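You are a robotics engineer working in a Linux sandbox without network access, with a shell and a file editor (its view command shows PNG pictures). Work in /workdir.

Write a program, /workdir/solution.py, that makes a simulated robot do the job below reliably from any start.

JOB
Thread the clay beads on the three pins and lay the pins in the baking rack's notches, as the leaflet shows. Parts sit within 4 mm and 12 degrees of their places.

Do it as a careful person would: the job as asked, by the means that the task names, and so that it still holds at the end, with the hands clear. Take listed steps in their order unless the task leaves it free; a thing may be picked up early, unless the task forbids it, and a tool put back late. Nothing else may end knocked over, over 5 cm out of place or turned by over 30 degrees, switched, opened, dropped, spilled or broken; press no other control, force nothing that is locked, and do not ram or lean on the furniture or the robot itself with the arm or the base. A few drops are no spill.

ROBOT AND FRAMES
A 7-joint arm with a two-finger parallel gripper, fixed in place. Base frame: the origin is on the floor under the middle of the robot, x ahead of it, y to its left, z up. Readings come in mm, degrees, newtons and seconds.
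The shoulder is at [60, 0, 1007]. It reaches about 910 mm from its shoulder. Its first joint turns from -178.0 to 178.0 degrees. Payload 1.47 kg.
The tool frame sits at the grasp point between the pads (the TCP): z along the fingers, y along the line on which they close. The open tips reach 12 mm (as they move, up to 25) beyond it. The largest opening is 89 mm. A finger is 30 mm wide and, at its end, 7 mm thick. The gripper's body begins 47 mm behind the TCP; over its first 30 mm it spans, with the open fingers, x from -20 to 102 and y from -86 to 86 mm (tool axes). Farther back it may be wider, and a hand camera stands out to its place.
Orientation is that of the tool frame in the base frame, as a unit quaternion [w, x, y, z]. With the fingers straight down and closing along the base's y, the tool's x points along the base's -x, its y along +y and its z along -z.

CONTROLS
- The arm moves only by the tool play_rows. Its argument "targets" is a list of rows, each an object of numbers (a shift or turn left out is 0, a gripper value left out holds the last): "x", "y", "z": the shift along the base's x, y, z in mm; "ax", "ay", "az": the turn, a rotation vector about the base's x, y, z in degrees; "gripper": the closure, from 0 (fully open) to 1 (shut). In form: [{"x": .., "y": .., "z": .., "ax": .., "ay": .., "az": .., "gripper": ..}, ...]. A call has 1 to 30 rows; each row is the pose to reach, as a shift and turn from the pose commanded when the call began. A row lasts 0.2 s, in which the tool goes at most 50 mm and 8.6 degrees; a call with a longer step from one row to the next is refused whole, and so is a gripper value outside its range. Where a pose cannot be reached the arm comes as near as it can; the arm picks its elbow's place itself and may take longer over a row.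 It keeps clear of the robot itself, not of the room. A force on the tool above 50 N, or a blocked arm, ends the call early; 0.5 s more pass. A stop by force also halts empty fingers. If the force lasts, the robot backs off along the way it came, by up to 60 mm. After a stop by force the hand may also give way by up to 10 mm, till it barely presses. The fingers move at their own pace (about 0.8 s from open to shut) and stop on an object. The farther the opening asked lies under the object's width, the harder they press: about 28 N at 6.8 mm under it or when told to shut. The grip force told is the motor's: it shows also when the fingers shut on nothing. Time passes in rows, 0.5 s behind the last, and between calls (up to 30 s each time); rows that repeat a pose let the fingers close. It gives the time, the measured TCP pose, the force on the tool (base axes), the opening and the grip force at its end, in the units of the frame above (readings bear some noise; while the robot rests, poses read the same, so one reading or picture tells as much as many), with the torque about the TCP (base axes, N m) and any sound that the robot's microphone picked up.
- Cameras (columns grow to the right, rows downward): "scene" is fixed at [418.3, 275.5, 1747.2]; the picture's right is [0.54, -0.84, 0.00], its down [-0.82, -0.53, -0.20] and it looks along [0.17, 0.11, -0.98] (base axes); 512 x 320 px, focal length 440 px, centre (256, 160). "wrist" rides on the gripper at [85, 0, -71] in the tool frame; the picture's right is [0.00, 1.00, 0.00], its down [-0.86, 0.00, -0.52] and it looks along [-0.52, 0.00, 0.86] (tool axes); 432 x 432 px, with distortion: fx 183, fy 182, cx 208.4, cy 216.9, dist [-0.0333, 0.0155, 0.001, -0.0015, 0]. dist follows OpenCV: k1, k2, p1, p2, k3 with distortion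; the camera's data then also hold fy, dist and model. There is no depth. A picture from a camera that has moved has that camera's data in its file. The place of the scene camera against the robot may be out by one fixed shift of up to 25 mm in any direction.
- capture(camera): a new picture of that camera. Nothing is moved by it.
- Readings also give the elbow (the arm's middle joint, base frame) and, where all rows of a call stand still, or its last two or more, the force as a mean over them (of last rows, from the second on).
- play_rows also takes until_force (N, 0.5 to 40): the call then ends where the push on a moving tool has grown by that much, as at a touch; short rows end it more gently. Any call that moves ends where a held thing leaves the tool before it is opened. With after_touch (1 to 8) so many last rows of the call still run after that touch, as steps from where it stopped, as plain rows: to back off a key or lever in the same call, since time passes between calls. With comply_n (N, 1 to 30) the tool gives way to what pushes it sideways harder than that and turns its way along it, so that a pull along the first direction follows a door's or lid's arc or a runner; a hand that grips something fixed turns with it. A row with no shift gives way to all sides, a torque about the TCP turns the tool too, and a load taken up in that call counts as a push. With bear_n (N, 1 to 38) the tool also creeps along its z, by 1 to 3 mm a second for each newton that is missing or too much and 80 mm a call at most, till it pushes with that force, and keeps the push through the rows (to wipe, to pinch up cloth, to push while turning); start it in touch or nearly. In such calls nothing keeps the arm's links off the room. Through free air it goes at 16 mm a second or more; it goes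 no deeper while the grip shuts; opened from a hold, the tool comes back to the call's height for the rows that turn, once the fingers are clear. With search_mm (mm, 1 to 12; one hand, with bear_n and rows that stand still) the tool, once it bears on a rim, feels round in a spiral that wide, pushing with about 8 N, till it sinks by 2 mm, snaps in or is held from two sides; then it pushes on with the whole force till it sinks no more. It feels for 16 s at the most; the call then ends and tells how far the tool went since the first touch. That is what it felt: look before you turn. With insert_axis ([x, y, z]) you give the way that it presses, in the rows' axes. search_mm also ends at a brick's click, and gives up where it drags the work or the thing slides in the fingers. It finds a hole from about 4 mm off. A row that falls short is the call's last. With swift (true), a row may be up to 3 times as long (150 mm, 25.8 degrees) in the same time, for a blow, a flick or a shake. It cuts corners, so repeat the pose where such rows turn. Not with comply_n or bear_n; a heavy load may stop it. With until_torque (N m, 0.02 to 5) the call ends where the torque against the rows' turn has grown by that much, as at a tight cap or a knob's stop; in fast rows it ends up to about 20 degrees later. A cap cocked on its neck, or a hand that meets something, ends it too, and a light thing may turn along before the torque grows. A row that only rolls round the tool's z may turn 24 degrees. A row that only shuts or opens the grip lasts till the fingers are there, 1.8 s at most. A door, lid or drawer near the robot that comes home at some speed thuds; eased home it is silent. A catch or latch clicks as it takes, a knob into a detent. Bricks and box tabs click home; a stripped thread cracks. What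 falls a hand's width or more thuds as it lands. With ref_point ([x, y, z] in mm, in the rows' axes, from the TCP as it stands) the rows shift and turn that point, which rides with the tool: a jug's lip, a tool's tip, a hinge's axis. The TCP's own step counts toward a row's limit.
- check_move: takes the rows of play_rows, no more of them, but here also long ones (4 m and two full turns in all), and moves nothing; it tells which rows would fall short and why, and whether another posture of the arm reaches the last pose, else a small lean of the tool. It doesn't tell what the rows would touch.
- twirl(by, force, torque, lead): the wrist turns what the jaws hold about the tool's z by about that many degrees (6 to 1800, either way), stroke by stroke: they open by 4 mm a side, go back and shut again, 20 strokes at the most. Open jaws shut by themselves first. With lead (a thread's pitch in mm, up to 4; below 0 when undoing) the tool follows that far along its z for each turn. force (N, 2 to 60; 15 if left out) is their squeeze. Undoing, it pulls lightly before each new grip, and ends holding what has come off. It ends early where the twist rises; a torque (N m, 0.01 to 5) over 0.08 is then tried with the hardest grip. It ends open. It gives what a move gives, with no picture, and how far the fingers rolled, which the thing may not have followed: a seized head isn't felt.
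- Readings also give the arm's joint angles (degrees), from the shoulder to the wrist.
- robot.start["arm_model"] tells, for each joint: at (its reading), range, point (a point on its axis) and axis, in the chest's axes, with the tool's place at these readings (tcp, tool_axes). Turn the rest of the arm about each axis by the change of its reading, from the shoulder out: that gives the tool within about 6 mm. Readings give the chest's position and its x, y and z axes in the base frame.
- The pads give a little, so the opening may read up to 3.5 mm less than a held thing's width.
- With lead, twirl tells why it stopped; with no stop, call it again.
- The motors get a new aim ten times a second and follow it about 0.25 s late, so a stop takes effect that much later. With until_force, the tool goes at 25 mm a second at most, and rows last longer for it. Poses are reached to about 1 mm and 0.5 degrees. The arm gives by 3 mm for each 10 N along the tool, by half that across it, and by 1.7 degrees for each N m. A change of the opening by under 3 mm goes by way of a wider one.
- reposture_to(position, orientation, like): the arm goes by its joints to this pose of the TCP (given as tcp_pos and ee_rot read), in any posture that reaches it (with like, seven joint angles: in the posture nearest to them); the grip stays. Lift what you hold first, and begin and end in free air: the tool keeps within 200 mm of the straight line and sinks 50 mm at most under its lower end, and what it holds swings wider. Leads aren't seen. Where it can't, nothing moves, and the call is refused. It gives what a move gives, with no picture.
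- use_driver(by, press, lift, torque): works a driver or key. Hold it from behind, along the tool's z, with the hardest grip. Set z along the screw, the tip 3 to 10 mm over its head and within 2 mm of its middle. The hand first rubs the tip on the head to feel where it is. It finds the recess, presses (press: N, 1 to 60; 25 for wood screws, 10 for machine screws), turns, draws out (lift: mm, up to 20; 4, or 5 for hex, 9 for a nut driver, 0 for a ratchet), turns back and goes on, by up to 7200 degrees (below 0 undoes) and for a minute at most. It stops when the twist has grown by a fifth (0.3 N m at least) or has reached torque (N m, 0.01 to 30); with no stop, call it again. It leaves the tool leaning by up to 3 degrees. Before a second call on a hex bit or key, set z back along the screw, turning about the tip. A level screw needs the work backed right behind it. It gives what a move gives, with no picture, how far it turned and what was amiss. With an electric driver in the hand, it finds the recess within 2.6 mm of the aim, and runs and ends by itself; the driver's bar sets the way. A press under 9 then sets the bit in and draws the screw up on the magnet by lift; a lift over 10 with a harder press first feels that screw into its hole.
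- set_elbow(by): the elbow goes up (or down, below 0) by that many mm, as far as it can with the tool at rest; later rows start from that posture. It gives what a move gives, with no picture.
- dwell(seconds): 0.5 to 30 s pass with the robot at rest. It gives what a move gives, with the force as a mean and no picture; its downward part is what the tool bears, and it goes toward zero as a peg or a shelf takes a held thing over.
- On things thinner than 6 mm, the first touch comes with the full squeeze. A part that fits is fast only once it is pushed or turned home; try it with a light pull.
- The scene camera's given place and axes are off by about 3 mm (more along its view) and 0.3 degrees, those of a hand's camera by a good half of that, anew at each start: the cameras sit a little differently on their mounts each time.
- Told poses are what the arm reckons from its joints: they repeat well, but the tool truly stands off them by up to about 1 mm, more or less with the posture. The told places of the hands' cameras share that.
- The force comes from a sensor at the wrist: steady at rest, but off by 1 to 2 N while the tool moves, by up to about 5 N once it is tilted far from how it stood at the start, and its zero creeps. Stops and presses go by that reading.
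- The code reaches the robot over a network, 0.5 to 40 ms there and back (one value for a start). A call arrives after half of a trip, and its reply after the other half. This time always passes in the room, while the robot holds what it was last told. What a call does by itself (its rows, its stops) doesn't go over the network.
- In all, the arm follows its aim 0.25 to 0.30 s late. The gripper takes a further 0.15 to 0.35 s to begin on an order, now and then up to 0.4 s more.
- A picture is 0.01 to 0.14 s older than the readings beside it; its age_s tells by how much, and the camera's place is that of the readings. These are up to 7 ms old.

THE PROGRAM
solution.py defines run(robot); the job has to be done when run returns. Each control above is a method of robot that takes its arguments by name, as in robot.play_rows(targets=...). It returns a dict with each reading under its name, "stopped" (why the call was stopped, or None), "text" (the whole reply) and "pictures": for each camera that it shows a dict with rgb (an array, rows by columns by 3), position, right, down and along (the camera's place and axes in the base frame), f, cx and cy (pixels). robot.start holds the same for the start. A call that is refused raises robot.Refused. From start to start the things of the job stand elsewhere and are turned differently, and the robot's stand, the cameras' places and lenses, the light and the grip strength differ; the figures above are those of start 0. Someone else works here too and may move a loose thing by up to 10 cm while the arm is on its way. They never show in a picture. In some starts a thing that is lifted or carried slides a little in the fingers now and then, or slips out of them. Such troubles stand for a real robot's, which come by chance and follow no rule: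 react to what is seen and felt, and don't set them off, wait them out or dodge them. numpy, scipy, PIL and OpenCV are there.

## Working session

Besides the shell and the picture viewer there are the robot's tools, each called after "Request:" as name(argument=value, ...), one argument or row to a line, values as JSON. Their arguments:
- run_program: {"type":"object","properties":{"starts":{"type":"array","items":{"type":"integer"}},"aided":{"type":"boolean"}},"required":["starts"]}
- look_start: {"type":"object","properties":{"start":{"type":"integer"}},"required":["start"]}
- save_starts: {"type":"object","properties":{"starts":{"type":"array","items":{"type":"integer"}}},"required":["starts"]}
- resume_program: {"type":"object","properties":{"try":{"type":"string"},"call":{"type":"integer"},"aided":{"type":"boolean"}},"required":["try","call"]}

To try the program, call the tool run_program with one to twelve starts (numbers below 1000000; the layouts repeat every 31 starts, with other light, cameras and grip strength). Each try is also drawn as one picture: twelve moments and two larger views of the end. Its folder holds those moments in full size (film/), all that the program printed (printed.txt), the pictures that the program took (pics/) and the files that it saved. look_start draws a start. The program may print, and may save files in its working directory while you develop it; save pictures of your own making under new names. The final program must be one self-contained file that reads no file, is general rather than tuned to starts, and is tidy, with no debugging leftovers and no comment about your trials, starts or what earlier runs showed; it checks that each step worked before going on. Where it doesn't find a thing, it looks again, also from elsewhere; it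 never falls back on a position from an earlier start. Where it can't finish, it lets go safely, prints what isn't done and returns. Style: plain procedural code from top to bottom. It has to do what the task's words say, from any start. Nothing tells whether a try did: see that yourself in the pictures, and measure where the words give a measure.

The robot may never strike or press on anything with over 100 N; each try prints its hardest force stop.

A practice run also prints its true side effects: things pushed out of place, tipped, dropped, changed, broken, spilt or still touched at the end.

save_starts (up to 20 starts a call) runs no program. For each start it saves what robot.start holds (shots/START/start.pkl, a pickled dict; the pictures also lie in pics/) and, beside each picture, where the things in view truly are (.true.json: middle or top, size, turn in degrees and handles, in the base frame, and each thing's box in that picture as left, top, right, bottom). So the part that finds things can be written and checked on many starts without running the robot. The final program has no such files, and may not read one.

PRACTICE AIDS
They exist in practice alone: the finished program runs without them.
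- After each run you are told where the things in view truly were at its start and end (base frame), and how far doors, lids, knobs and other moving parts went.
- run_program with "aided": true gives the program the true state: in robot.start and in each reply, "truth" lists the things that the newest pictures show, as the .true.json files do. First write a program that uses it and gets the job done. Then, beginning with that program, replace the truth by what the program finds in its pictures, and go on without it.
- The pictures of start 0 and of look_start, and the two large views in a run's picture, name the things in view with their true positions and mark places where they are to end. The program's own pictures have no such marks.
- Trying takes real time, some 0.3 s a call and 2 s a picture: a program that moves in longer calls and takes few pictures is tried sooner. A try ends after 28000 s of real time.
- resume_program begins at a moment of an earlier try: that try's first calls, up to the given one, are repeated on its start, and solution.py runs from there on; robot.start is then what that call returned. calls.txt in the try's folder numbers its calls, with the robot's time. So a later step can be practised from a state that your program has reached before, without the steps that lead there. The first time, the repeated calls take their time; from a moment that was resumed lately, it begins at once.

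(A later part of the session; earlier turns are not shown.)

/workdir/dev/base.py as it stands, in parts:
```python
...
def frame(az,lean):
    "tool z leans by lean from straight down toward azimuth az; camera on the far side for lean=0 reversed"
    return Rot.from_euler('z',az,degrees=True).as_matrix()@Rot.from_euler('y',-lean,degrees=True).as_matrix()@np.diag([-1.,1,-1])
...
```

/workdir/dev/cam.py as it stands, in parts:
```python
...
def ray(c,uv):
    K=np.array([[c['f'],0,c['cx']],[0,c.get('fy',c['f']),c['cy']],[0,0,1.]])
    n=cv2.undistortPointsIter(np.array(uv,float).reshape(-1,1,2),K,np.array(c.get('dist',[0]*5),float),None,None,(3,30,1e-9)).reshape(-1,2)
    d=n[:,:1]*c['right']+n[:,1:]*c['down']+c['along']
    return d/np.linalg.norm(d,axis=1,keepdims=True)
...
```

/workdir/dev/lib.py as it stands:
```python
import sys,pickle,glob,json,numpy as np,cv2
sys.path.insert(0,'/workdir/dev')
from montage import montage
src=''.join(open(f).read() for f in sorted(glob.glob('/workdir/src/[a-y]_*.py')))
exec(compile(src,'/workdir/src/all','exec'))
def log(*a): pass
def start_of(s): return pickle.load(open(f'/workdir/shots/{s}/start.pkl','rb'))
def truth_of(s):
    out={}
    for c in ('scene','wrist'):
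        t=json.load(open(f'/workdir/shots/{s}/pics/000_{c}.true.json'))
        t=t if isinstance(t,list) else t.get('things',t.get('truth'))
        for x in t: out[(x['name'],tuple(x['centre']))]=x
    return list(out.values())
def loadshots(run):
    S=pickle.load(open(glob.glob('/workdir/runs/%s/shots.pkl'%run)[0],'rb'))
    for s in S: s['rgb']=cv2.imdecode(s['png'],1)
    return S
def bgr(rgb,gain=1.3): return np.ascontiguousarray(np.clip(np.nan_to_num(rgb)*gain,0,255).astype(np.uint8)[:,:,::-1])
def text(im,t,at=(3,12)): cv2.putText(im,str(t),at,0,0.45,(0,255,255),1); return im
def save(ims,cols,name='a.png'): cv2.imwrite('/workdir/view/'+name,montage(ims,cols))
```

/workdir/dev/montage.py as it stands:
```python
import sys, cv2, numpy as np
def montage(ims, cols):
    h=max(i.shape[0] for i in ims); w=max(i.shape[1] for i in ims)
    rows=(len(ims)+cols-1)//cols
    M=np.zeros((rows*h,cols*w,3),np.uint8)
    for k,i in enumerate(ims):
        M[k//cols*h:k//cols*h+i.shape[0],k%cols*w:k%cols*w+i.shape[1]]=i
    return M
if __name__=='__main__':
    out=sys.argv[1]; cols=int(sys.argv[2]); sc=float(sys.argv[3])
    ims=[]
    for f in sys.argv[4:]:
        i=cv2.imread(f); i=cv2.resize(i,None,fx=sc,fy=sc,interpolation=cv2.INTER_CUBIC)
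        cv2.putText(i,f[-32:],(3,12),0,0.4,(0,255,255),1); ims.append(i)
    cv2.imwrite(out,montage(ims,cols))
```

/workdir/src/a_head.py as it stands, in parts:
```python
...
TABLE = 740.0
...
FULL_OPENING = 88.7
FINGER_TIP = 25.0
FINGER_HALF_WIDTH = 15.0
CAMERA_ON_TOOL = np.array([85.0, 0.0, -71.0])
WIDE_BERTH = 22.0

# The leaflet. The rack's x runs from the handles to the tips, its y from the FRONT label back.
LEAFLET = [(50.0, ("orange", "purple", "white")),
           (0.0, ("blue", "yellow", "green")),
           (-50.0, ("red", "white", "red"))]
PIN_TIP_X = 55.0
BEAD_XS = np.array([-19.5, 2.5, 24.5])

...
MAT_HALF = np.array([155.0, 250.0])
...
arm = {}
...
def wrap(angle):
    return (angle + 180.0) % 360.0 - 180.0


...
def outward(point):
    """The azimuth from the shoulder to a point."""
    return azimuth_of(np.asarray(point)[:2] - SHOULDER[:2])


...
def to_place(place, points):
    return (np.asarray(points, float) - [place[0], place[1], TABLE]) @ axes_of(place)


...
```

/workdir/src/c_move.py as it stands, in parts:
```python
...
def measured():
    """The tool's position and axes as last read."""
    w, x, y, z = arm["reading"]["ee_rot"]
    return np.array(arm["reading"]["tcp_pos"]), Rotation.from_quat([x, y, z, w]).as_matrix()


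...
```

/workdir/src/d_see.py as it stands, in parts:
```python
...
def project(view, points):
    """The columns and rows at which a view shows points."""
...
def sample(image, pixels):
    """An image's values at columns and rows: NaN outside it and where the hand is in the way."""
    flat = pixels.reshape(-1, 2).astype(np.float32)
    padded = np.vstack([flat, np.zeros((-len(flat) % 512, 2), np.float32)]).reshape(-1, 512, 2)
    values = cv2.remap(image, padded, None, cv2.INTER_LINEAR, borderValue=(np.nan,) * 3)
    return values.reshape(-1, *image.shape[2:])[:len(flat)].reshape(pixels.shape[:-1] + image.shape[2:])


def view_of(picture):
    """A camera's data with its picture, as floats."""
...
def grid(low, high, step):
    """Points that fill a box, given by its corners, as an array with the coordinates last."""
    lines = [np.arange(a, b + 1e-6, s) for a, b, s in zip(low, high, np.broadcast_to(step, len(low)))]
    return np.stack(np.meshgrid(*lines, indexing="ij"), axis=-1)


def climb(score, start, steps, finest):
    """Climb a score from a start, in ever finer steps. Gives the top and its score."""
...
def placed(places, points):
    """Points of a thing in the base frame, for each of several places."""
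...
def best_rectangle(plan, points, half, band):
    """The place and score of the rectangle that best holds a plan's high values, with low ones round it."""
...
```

View /workdir/view/a.png

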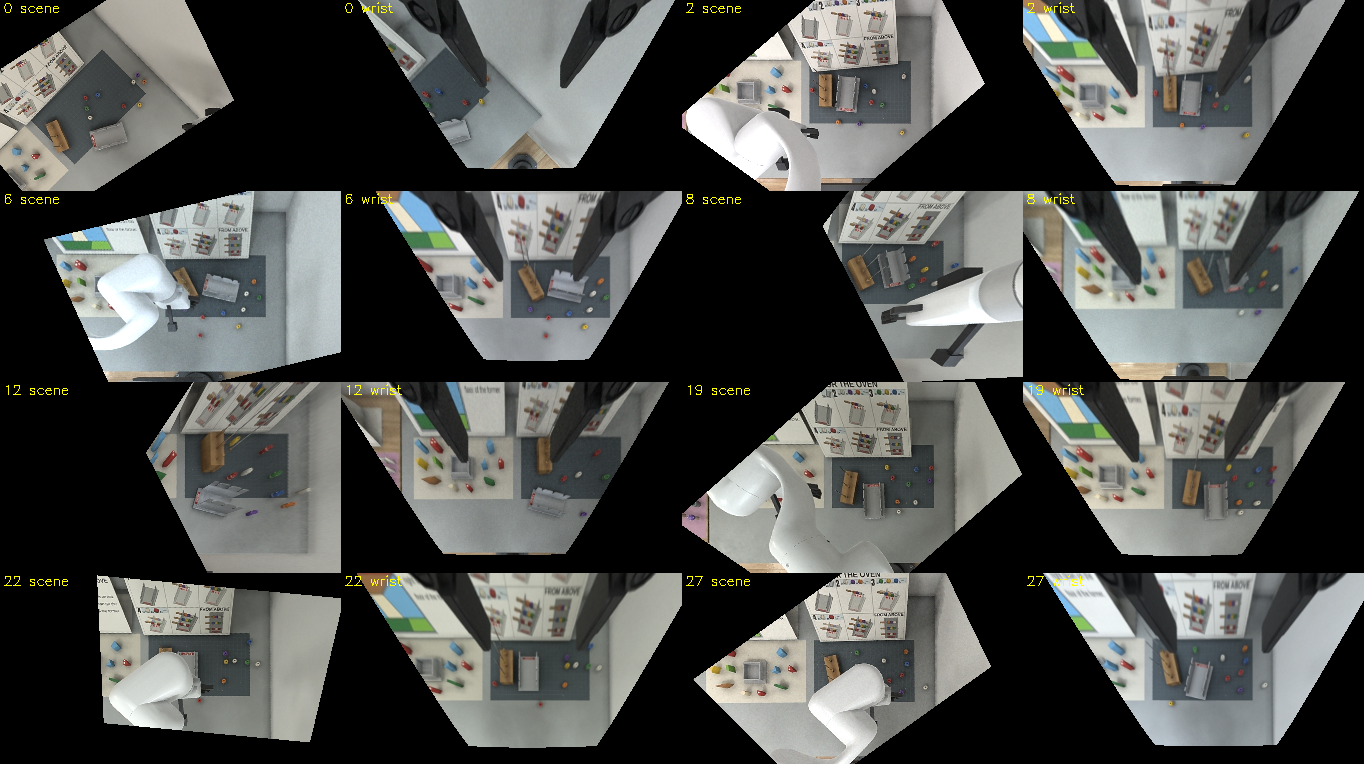

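```bash
cd /workdir && cat >> src/d_see.py <<'E'


def hand_view(picture, tool, opening):
    """A view of the hand camera: its colours balanced on the hand's grey body, and the hand blanked."""
    view = view_of(picture)
    view["tool"] = position, axes = tool
    view["position"] = view["position"] + axes @ arm["camera shift"]
    body = np.median(view["rgb"][-45:-5, 130:-130], axis=(0, 1))
    view["whole"] = view["rgb"] * (body.mean() / body).astype(np.float32)
    half, tip = opening / 2.0, finger_tip(opening)
    finger = grid((-17, half - 1.5, tip - 45), (17, half + 9.5, tip + 2), (34, 11, 47))
    knuckle = grid((-17, half + 4, tip - 60), (19, half + 22, tip - 28), (36, 18, 32))
    link = np.vstack([knuckle[:, :, 0].reshape(-1, 3), [(19, half + 26, tip - 42), (19, half / 2 + 55, -75)]])
    hidden = np.zeros(view["rgb"].shape[:2], np.uint8)
    for part, side in itertools.product((finger, knuckle, link), (-1, 1)):
        corners = project(view, (part.reshape(-1, 3) * [1, side, 1]) @ axes.T + position)
        cv2.fillConvexPoly(hidden, cv2.convexHull(np.round(corners).astype(np.int32)), 1)
    hidden[int(project(view, position + axes @ [20.0, 0.0, -52.0])[1]):] = 1
    view["rgb"] = np.where(hidden[..., None] > 0, np.float32(np.nan), view["whole"])
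    return view


def finger_tip(opening):
    """How far beyond the TCP the fingers reach at an opening."""
    return np.interp(opening, (0.0, 20.0, 40.0, 65.0, FULL_OPENING), (FINGER_TIP, 25.0, 23.5, 19.5, 12.0))
E
cat > src/e_mat.py <<'E'


# ---------------------------------------------------------------- finding the mat

def rough_mat(views):
    """The place of the dark, bluish mat, or None."""
    points = grid((-100, -1000, TABLE), (1100, 1000, TABLE), 8.0)[:, :, 0]
    votes = np.zeros(points.shape[:2])
    for view in views:
        colours = np.log(sample(cv2.blur(view["rgb"], (3, 3)), project(view, points)))
        colours -= np.nanmedian(colours, axis=(0, 1))
        bluer = colours[..., 2] - colours[..., 0]
        votes += np.where((bluer > 0.1) & (colours[..., 1] < -0.2), 2.0, -1.0 * np.isfinite(bluer))
    place, score = best_rectangle(np.sign(votes), points, MAT_HALF, 40.0)
    place[2] = outward(place) + wrap(2.0 * (place[2] - outward(place))) / 2.0
    log("rough mat", place, float(score))  # DEV
    return place if score > 0.5 else None


def fit_mat(views, place):
    """Fit the mat's outline, which is darker inside than outside."""
    along = np.linspace(-0.97, 0.97, 40)
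    sides = [np.array([(t, side, 0.0) for t in along for side in (-1, 1)]),
             np.array([(side, t, 0.0) for t in along for side in (-1, 1)])]
    rim = np.vstack(sides) * [*MAT_HALF, 0.0]
    out = np.vstack([sides[0] * [0, 1, 0], sides[1] * [1, 0, 0]])
    images = [np.log(view["rgb"][..., 0]) for view in views]
    for width in (24.0, 10.0, 4.0, 2.0):
        def score(places):
            steps = [sample(image, project(view, placed(places, rim + width * out)))
                     - sample(image, project(view, placed(places, rim - width * out)))
                     for view, image in zip(views, images)]
            return np.nansum(np.clip(steps, 0.0, 0.9), axis=(0, 2))
        for _ in range(2):
            trials = place + grid((-2, -2, -1), (2, 2, 1), (0.5, 0.5, 0.5)).reshape(-1, 3) * [width, width, width / 4.0]
            scores = score(trials)
            place = trials[scores > scores.max() - 0.04 * np.ptp(scores)].mean(0)
    return place
E
python - <<'E'
exec(open('dev/lib.py').read())
import time
ims=[];arm['camera shift']=np.zeros(3)
M={}
for s in range(40):
    st=start_of(s); arm['reading']=st
    t=time.time()
    V=[view_of(st['pictures']['scene']),hand_view(st['pictures']['wrist'],measured(),st['width'])]
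    sc=[]
    log=lambda *a: sc.append(a[-1])
    p=rough_mat(V); q=fit_mat(V[1:],p); M[s]=q
    l=[t for t in truth_of(s) if 'bead leaflet' in t['name']]
    print(s,np.round(p),round(sc[0],2),np.round(q,1),np.round(to_place(q,l[0]['centre'])) if l else '',l[0]['yaw'] if l else '','%.1fs'%(time.time()-t))
    if s in (0,12):
        ims.append(bgr(V[1]['rgb']))
S=loadshots('008_start2')
for i in (5,6,26):
    v=hand_view(S[i],S[i]['tcp'],S[i]['width']); ims.append(bgr(np.where(np.isnan(v['rgb']),v['whole']+[60,0,0],v['rgb'])))
v=V[1]; ims[1]=bgr(np.where(np.isnan(v['rgb']),v['whole']+[60,0,0],v['rgb']))
save(ims[1:],4)
E
```

```text
0 [564. 464.  45.] 1.68 [593.3 440.2  41.8]   0.5s
1 [ 612. -288.    0.] 1.52 [ 6.231e+02 -2.935e+02  2.000e-01]   0.5s
2 [612.   8.   3.] 1.4 [6.224e+02 4.600e+00 2.000e-01]   0.5s
3 [ 628. -176.    0.] 1.67 [ 6.214e+02 -1.971e+02 -2.000e-01]   0.5s
4 [ 644. -200.   -0.] 1.25 [ 6.164e+02 -1.970e+02 -2.000e-01]   0.5s
5 [ 684. -136.    0.] 1.45 [ 6.772e+02 -1.490e+02 -3.000e-01]   0.5s
6 [ 628. -184.   -0.] 1.43 [ 6.236e+02 -1.955e+02  3.000e-01]   0.5s
7 [ 620. -136.   -0.] 1.47 [ 6.218e+02 -1.468e+02 -1.000e-01]   0.3s
8 [ 676. -152.    0.] 1.29 [ 671.  -147.5    0. ]   0.3s
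9 [668. -48.   0.] 1.49 [668.8 -47.6   0. ]   0.3s
10 [612. -88.   0.] 1.69 [621.7 -94.4  -0. ]   0.4s
11 [ 628. -200.    0.] 1.55 [ 6.212e+02 -1.962e+02  1.000e-01]   0.4s
12 [ 676. -256.    0.] 1.34 [ 6.732e+02 -2.483e+02  1.000e-01]   0.4s
13 [ 620. -200.    0.] 1.52 [ 6.266e+02 -1.944e+02 -3.000e-01]   0.4s
14 [ 628. -160.    0.] 1.56 [ 6.220e+02 -1.492e+02 -1.000e-01]   0.4s
15 [ 612. -136.    0.] 1.48 [ 6.185e+02 -1.451e+02  3.000e-01]   0.4s
16 [ 628. -184.   -0.] 1.42 [ 6.223e+02 -1.945e+02  1.000e-01]   0.4s
17 [ 612. -192.   -0.] 1.56 [ 622.4 -198.1    0. ]   0.4s
18 [ 612. -192.   -0.] 1.57 [ 6.214e+02 -1.932e+02  2.000e-01]   0.4s
19 [ 628. -104.    0.] 1.21 [623.3 -95.   -0. ]   0.4s
20 [612.   8.  -0.] 1.55 [622.6   2.1   0. ]   0.7s
21 [676. -48.  -0.] 1.5 [671.7 -44.5   0. ]   0.3s
22 [628. -96.  -0.] 1.33 [ 6.077e+02 -9.370e+01 -1.000e-01]   0.3s
23 [ 612. -152.   -0.] 1.67 [ 6.211e+02 -1.456e+02 -1.000e-01]   0.3s
24 [ 620. -200.    0.] 1.48 [ 6.22e+02 -1.95e+02  1.00e-01]   0.4s
25 [ 620. -200.    0.] 1.53 [ 6.202e+02 -1.958e+02  1.000e-01]   0.4s
26 [ 628. -192.   -0.] 1.54 [ 6.218e+02 -1.917e+02  1.000e-01]   0.4s
27 [612.  -8.   0.] 1.41 [ 6.204e+02  4.600e+00 -1.000e-01]   0.3s
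28 [684. -48.  -0.] 1.42 [673.2 -46.2  -0. ]   0.5s
29 [ 668. -240.   -0.] 1.47 [ 6.721e+02 -2.456e+02 -1.000e-01]   0.7s
30 [ 636. -200.   -0.] 1.38 [ 6.217e+02 -1.944e+02  3.000e-01]   0.6s
31 [588. 456.  45.] 1.56 [575.7 441.6  45.1]   0.6s
32 [ 620. -312.    0.] 1.43 [ 6.219e+02 -2.943e+02 -2.000e-01]   0.6s
33 [620.  -8.   0.] 1.35 [6.187e+02 4.600e+00 4.000e-01]   0.7s
34 [ 612. -200.    0.] 1.58 [ 624.3 -194.7   -0. ]   0.7s
35 [ 636. -200.   -0.] 1.44 [ 6.243e+02 -1.938e+02 -5.000e-01]   0.6s
36 [ 660. -152.   -0.] 1.56 [ 6.704e+02 -1.446e+02  1.000e-01]   0.7s
37 [ 612. -200.    0.] 1.48 [ 626.  -195.2   -0. ]   0.7s
38 [ 620. -160.   -0.] 1.14 [ 621.7 -147.1   -0. ]   0.3s
39 [ 676. -152.    0.] 1.44 [ 674.  -146.7   -0. ]   0.7s
```

View /workdir/view/a.png

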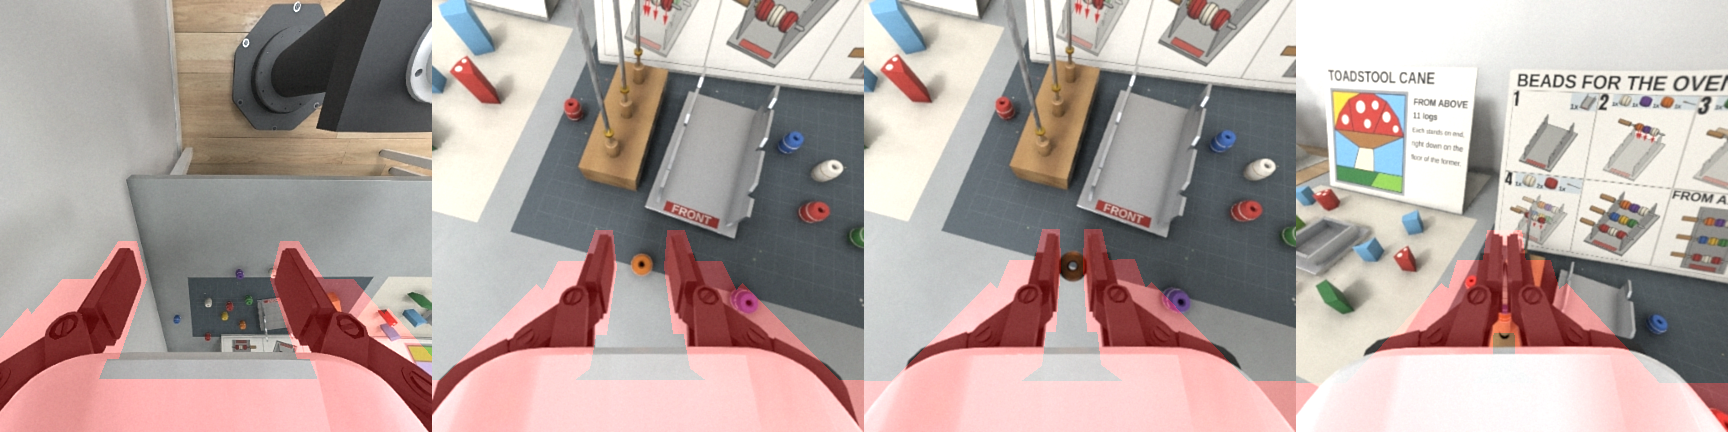

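```bash
cd /workdir && python - <<'E'
exec(open('dev/lib.py').read())
np.set_printoptions(suppress=True)
arm['camera shift']=np.zeros(3)
S=loadshots('008_start2')+loadshots('008_start6')+loadshots('008_start9')
ims=[]
for w in (88.7,38,20,4):
    L=[s for s in S[:95] if abs(s['width']-w)<1.5]
    m=np.max([s['rgb'] for s in L],0)
    im=cv2.resize(bgr(m[220:380,0:216],1.6),None,fx=3.5,fy=3.5,interpolation=cv2.INTER_CUBIC)
    for r in range(220,380,20): im[int((r-220+.5)*3.5),::5]=(0,0,255); text(im,r,(0,int((r-220)*3.5)+12))
    for c in range(0,216,20): im[::5,int((c+.5)*3.5)]=(0,0,255); text(im,c,(int(c*3.5)+3,550))
    ims.append(im); print(w,len(L))
save(ims,2)
E
```

```text
88.7 8
38 32
20 43
4 6
```

View /workdir/view/a.png

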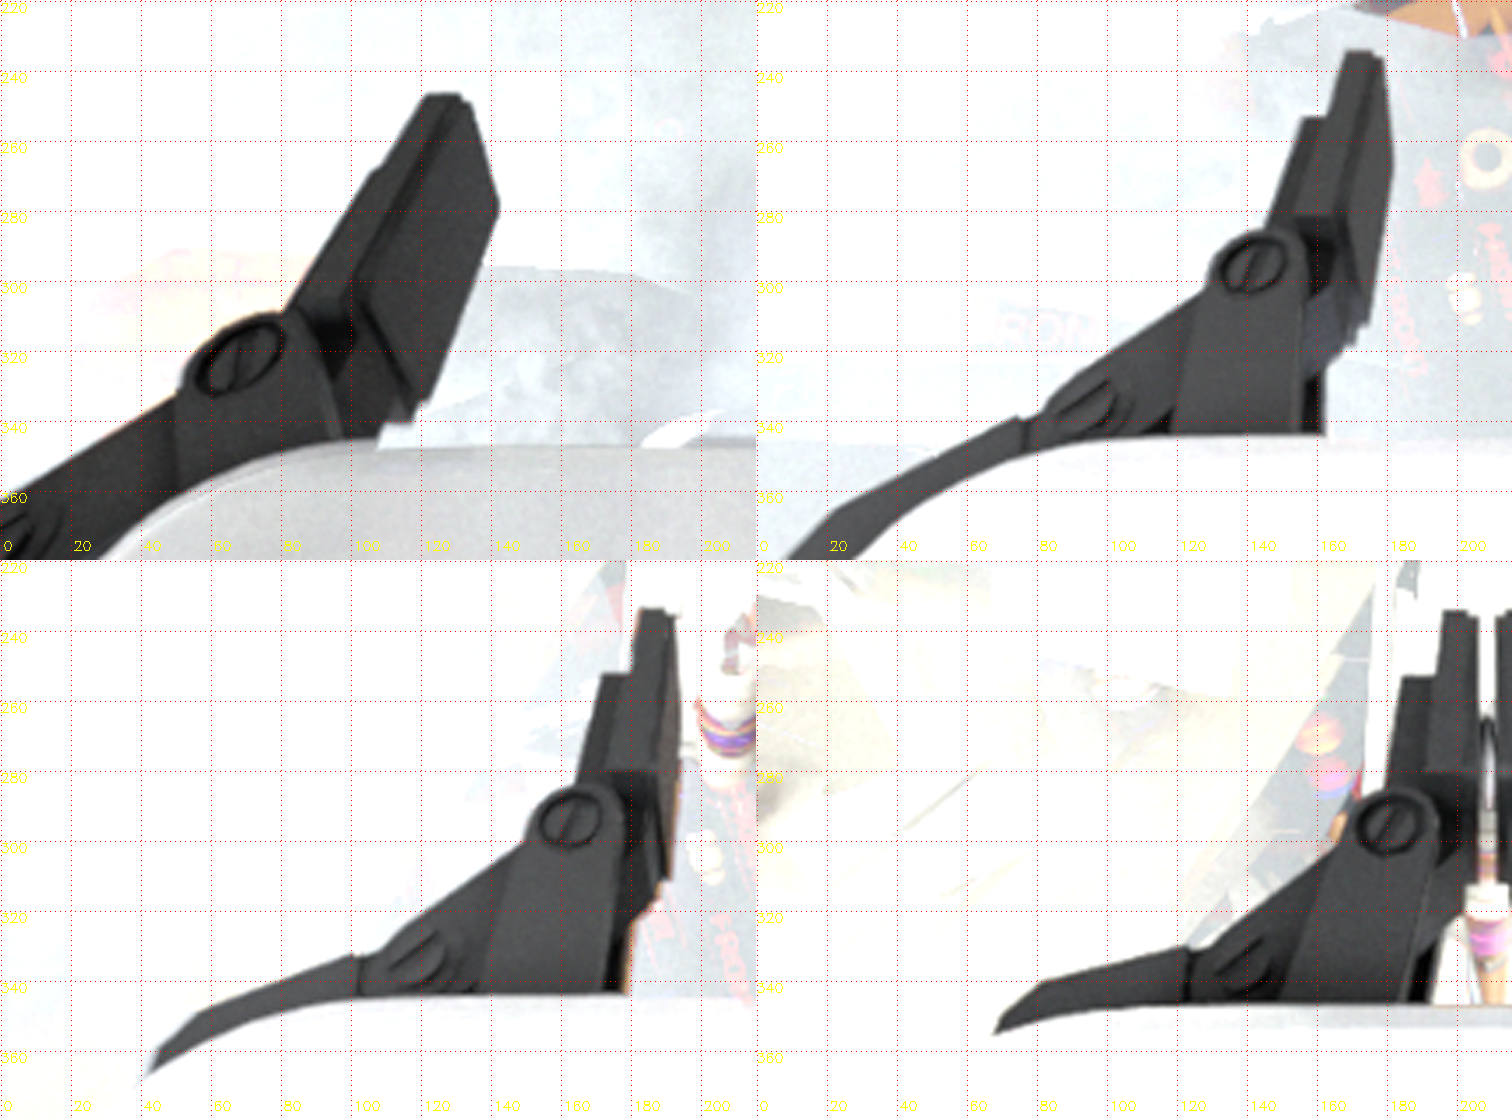

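```bash
cd /workdir && python - <<'E'
exec(open('dev/lib.py').read())
np.set_printoptions(suppress=True,precision=1)
from cam import ray
s=loadshots('008_start2')[0]; p,R=s['tcp']
c=dict(s); c['position']=R.T@(s['position']-p)
for k in ('right','down','along'): c[k]=R.T@s[k]
print(c['position'],c['along']*100)
def onx(uv,x): d=ray(c,uv)[0]; return c['position']+d*(x-c['position'][0])/d[0]
for w,pts in ((88.7,[((122,246.5),15),((131,246.5),15),((134,249),13),((142,279),-15),((121,333),-15),((106,268),13),((81,308),13),((60,316),17),((52,332),17),((0,359),13)]),
  (38,[((168,234.5),15),((175,234.5),15),((178,236),13),((181.5,267),-15),((174,312),-15),((156,253),13),((146,284),13),((131,290),17),((127,302),17),((88,328),13)]),
  (20,[((182,233.5),15),((190,233.5),15),((192,236),13),((194,267),-15),((191,311),-15),((172,252),13),((164,283),13),((152,289),17),((149,300),17),((112,327),13)]),
  (4,[((196,234),15),((203,234),15),((206,236),13),((206,267),-15),((205,311),-15),((184,252),13),((180,284),13),((172,289),17),((169,300),17),((135,327),13)])):
    print(w,[ (onx(uv,x)*[1,-1,1]-[0,w/2,0]).round(1).tolist() for uv,x in pts])
E
```

```text
[ 85.7   0.5 -71.1] [-51.8   0.1  85.6]
88.7 [[15.0, 6.0, 11.7], [15.0, 0.7, 11.8], [13.0, -0.6, 11.8], [-15.0, 0.2, 13.0], [-15.0, 0.4, -22.0], [13.0, 9.0, -3.3], [13.0, 8.9, -25.8], [17.0, 12.0, -31.5], [17.0, 10.8, -37.3], [13.0, 24.8, -43.4]]
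38 [[15.0, 6.4, 23.7], [15.0, 1.9, 23.7], [13.0, 0.3, 24.7], [-15.0, 0.0, 24.1], [-15.0, 0.0, -10.4], [13.0, 10.7, 8.4], [13.0, 10.2, -13.3], [17.0, 14.3, -19.7], [17.0, 13.8, -25.5], [13.0, 26.7, -33.9]]
20 [[15.0, 6.5, 24.8], [15.0, 1.3, 24.8], [13.0, 0.1, 24.7], [-15.0, -0.1, 24.1], [-15.0, -0.7, -9.8], [13.0, 10.6, 9.3], [13.0, 10.7, -12.7], [17.0, 14.2, -19.2], [17.0, 14.0, -24.6], [13.0, 26.6, -33.5]]
4 [[15.0, 5.4, 24.2], [15.0, 0.9, 24.2], [13.0, -1.0, 24.7], [-15.0, -0.9, 24.1], [-15.0, -0.7, -9.8], [13.0, 11.6, 9.3], [13.0, 11.0, -13.3], [17.0, 13.4, -19.1], [17.0, 13.7, -24.5], [13.0, 25.7, -33.5]]
```

```bash
cd /workdir && python - <<'E'
s=open('src/d_see.py').read()
s=s[:s.index('def hand_view')]+'''def camera_axes(view):
    return np.column_stack([view["right"], view["down"], view["along"]])


def note_mount(picture):
    """Keep how the hand camera sits on the tool, from a picture that was taken at rest."""
    view, (position, axes) = view_of(picture), measured()
    arm["mount"] = (view["position"] - position) @ axes, camera_axes(view).T @ axes
    arm["camera shift"] = np.zeros(3)


def on_finger(points, opening, side):
    """Points that are given from the middle of a finger's inner tip edge, in the tool frame."""
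    tip = np.interp(opening, (20.0, 38.0, 65.0, FULL_OPENING), (24.7, 23.8, 19.5, 12.0))
    return (np.asarray(points, float) + [0.0, opening / 2.0, tip]) * [1.0, side, 1.0]


def hand_view(picture, opening):
    """A view of the hand camera: its colours balanced on the hand's grey body, and the hand blanked."""
    view = view_of(picture)
    view["tool axes"] = axes = camera_axes(view) @ arm["mount"][1]
    view["tool"] = position = view["position"] - axes @ arm["mount"][0]
    view["position"] = view["position"] + axes @ arm["camera shift"]
    body = np.median(view["rgb"][-45:-5, 130:-130], axis=(0, 1))
    view["whole"] = view["rgb"] * (body.mean() / body).astype(np.float32)
    hidden = np.zeros(view["rgb"].shape[:2], np.uint8)
    for side in (-1, 1):
        outline = project(view, on_finger(FINGER_OUTLINE, opening, side) @ axes.T + position)
        cv2.fillPoly(hidden, [np.round(outline).astype(np.int32)], 1)
    hidden[int(project(view, position + axes @ [20.0, 0.0, -39.0])[1]):] = 1
    hidden = cv2.dilate(hidden, np.ones((7, 7), np.uint8))
    view["rgb"] = np.where(hidden[..., None] > 0, np.float32(np.nan), view["whole"])
    return view


def look(robot):
    """A new view of the hand camera."""
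    reply = robot.capture(camera="wrist")
    keep_shot(reply)  # DEV
    return hand_view(reply["pictures"]["wrist"], arm["reading"]["width"])


def camera_shift(views):
    """How far the hand camera sits off its told place, from the open fingers' outline in these views."""
    view = views[-1]
    image = np.max([other["whole"].mean(-1) for other in views], axis=0)
    image = cv2.GaussianBlur(np.minimum(image, 0.8 * np.median(image)), (0, 0), 0.8)
    edges = [(np.linspace(start, end, count), out) for start, end, count, out in FINGER_EDGES]
    inside, outside = (np.vstack([on_finger(points + way * np.array(out), FULL_OPENING, side)
                                  for points, out in edges for side in (-1, 1)]) for way in (-1, 1))

    def score(shifts):
        inner, outer = (sample(image, project(view, (points - shifts[:, None]) @ view["tool axes"].T + view["tool"]))
                        for points in (inside, outside))
        return (outer - inner).sum(1)

    trials = grid((-5, -5, -5), (5, 5, 5), 1.0).reshape(-1, 3)
    return climb(score, trials[score(trials).argmax()], (0.5, 0.5, 0.5), 0.05)[0]
'''
open('src/d_see.py','w').write(s)
s=open('src/a_head.py').read()
s=s.replace('''WIDE_BERTH = 22.0
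''','''WIDE_BERTH = 22.0

# A finger as the hand camera sees it: its outline, and clean edges as (start, end, samples, way out).
FINGER_OUTLINE = [(15, 0, 0), (15, 6.5, 0), (13, 11, -15), (13, 11, -37), (17, 14, -43), (17, 14, -49),
                  (13, 27, -57), (13, 70, -68), (-15, 0, -70), (-15, 0, 0)]
FINGER_EDGES = [((15, 2, 0), (15, 5, 0), 10, (0, 0, 1.0)), ((10, 0, 0), (-12, 0, 0), 10, (0, -0.8, 0)),
                ((-15, 0, -4), (-15, 0, -30), 10, (0, -0.8, 0)), ((13, 9, -18), (13, 9, -35), 10, (0, 0.6, 0))]
''')
open('src/a_head.py','w').write(s)
E
python - <<'E'
exec(open('dev/lib.py').read())
np.set_printoptions(suppress=True,precision=2)
A=[]
for s in range(40):
    st=start_of(s); arm['reading']=st; w=st['pictures']['wrist']; note_mount(w); A.append(np.r_[arm['mount'][0],arm['mount'][1][2]*100,w['f'],w['cx'],w['cy'],w['dist'][0]])
A=np.array(A); print(A.mean(0),A.std(0))
ims=[]
S=loadshots('008_start2')
for i in (1,5,6,26):
    v=hand_view(S[i],S[i]['width']); ims.append(bgr(np.where(np.isnan(v['rgb']),v['whole']+[60,0,0],v['rgb']))[200:380])
save(ims,2)
E
```

```text
[ 85.03   0.04 -71.39 -51.7    0.    85.6  183.   208.4  216.9   -0.03] [0.32 0.3  0.17 0.08 0.1  0.05 0.   0.   0.   0.  ]
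```

View /workdir/view/a.png

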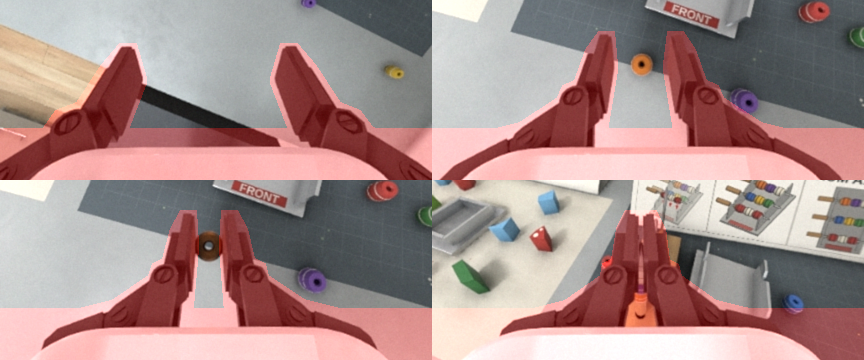

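```bash
cd /workdir && python - <<'E'
s=open('src/d_see.py').read()
a=s.index('def camera_axes'); b=s.index('def on_finger')
s=s[:a]+s[b:]
s=s.replace('''    view["tool axes"] = axes = camera_axes(view) @ arm["mount"][1]
    view["tool"] = position = view["position"] - axes @ arm["mount"][0]
''','''    view["tool axes"] = axes = np.column_stack([view["right"], view["down"], view["along"]]) @ CAMERA_AXES
    view["tool"] = position = view["position"] - axes @ CAMERA_ON_TOOL
''')
open('src/d_see.py','w').write(s)
s=open('src/a_head.py').read()
s=s.replace('CAMERA_ON_TOOL = np.array([85.0, 0.0, -71.0])','''CAMERA_ON_TOOL = np.array([85.0, 0.0, -71.4])
CAMERA_AXES = np.array([[0.0, 1.0, 0.0], [-0.856, 0.0, -0.517], [-0.517, 0.0, 0.856]])''')
open('src/a_head.py','w').write(s)
E
python - <<'E'
exec(open('dev/lib.py').read())
ims=[]
for run,idx in (('008_start2',(7,8,19,20)),('008_start6',(7,8,19,20)),('008_start9',(13,14,25,29))):
    S=loadshots(run)
    for i in idx: ims.append(text(cv2.resize(bgr(S[i]['rgb'][40:320,70:350]),None,fx=1.35,fy=1.35,interpolation=cv2.INTER_CUBIC),S[i]['label']))
save(ims,4)
E
```

```text
(no output)
```

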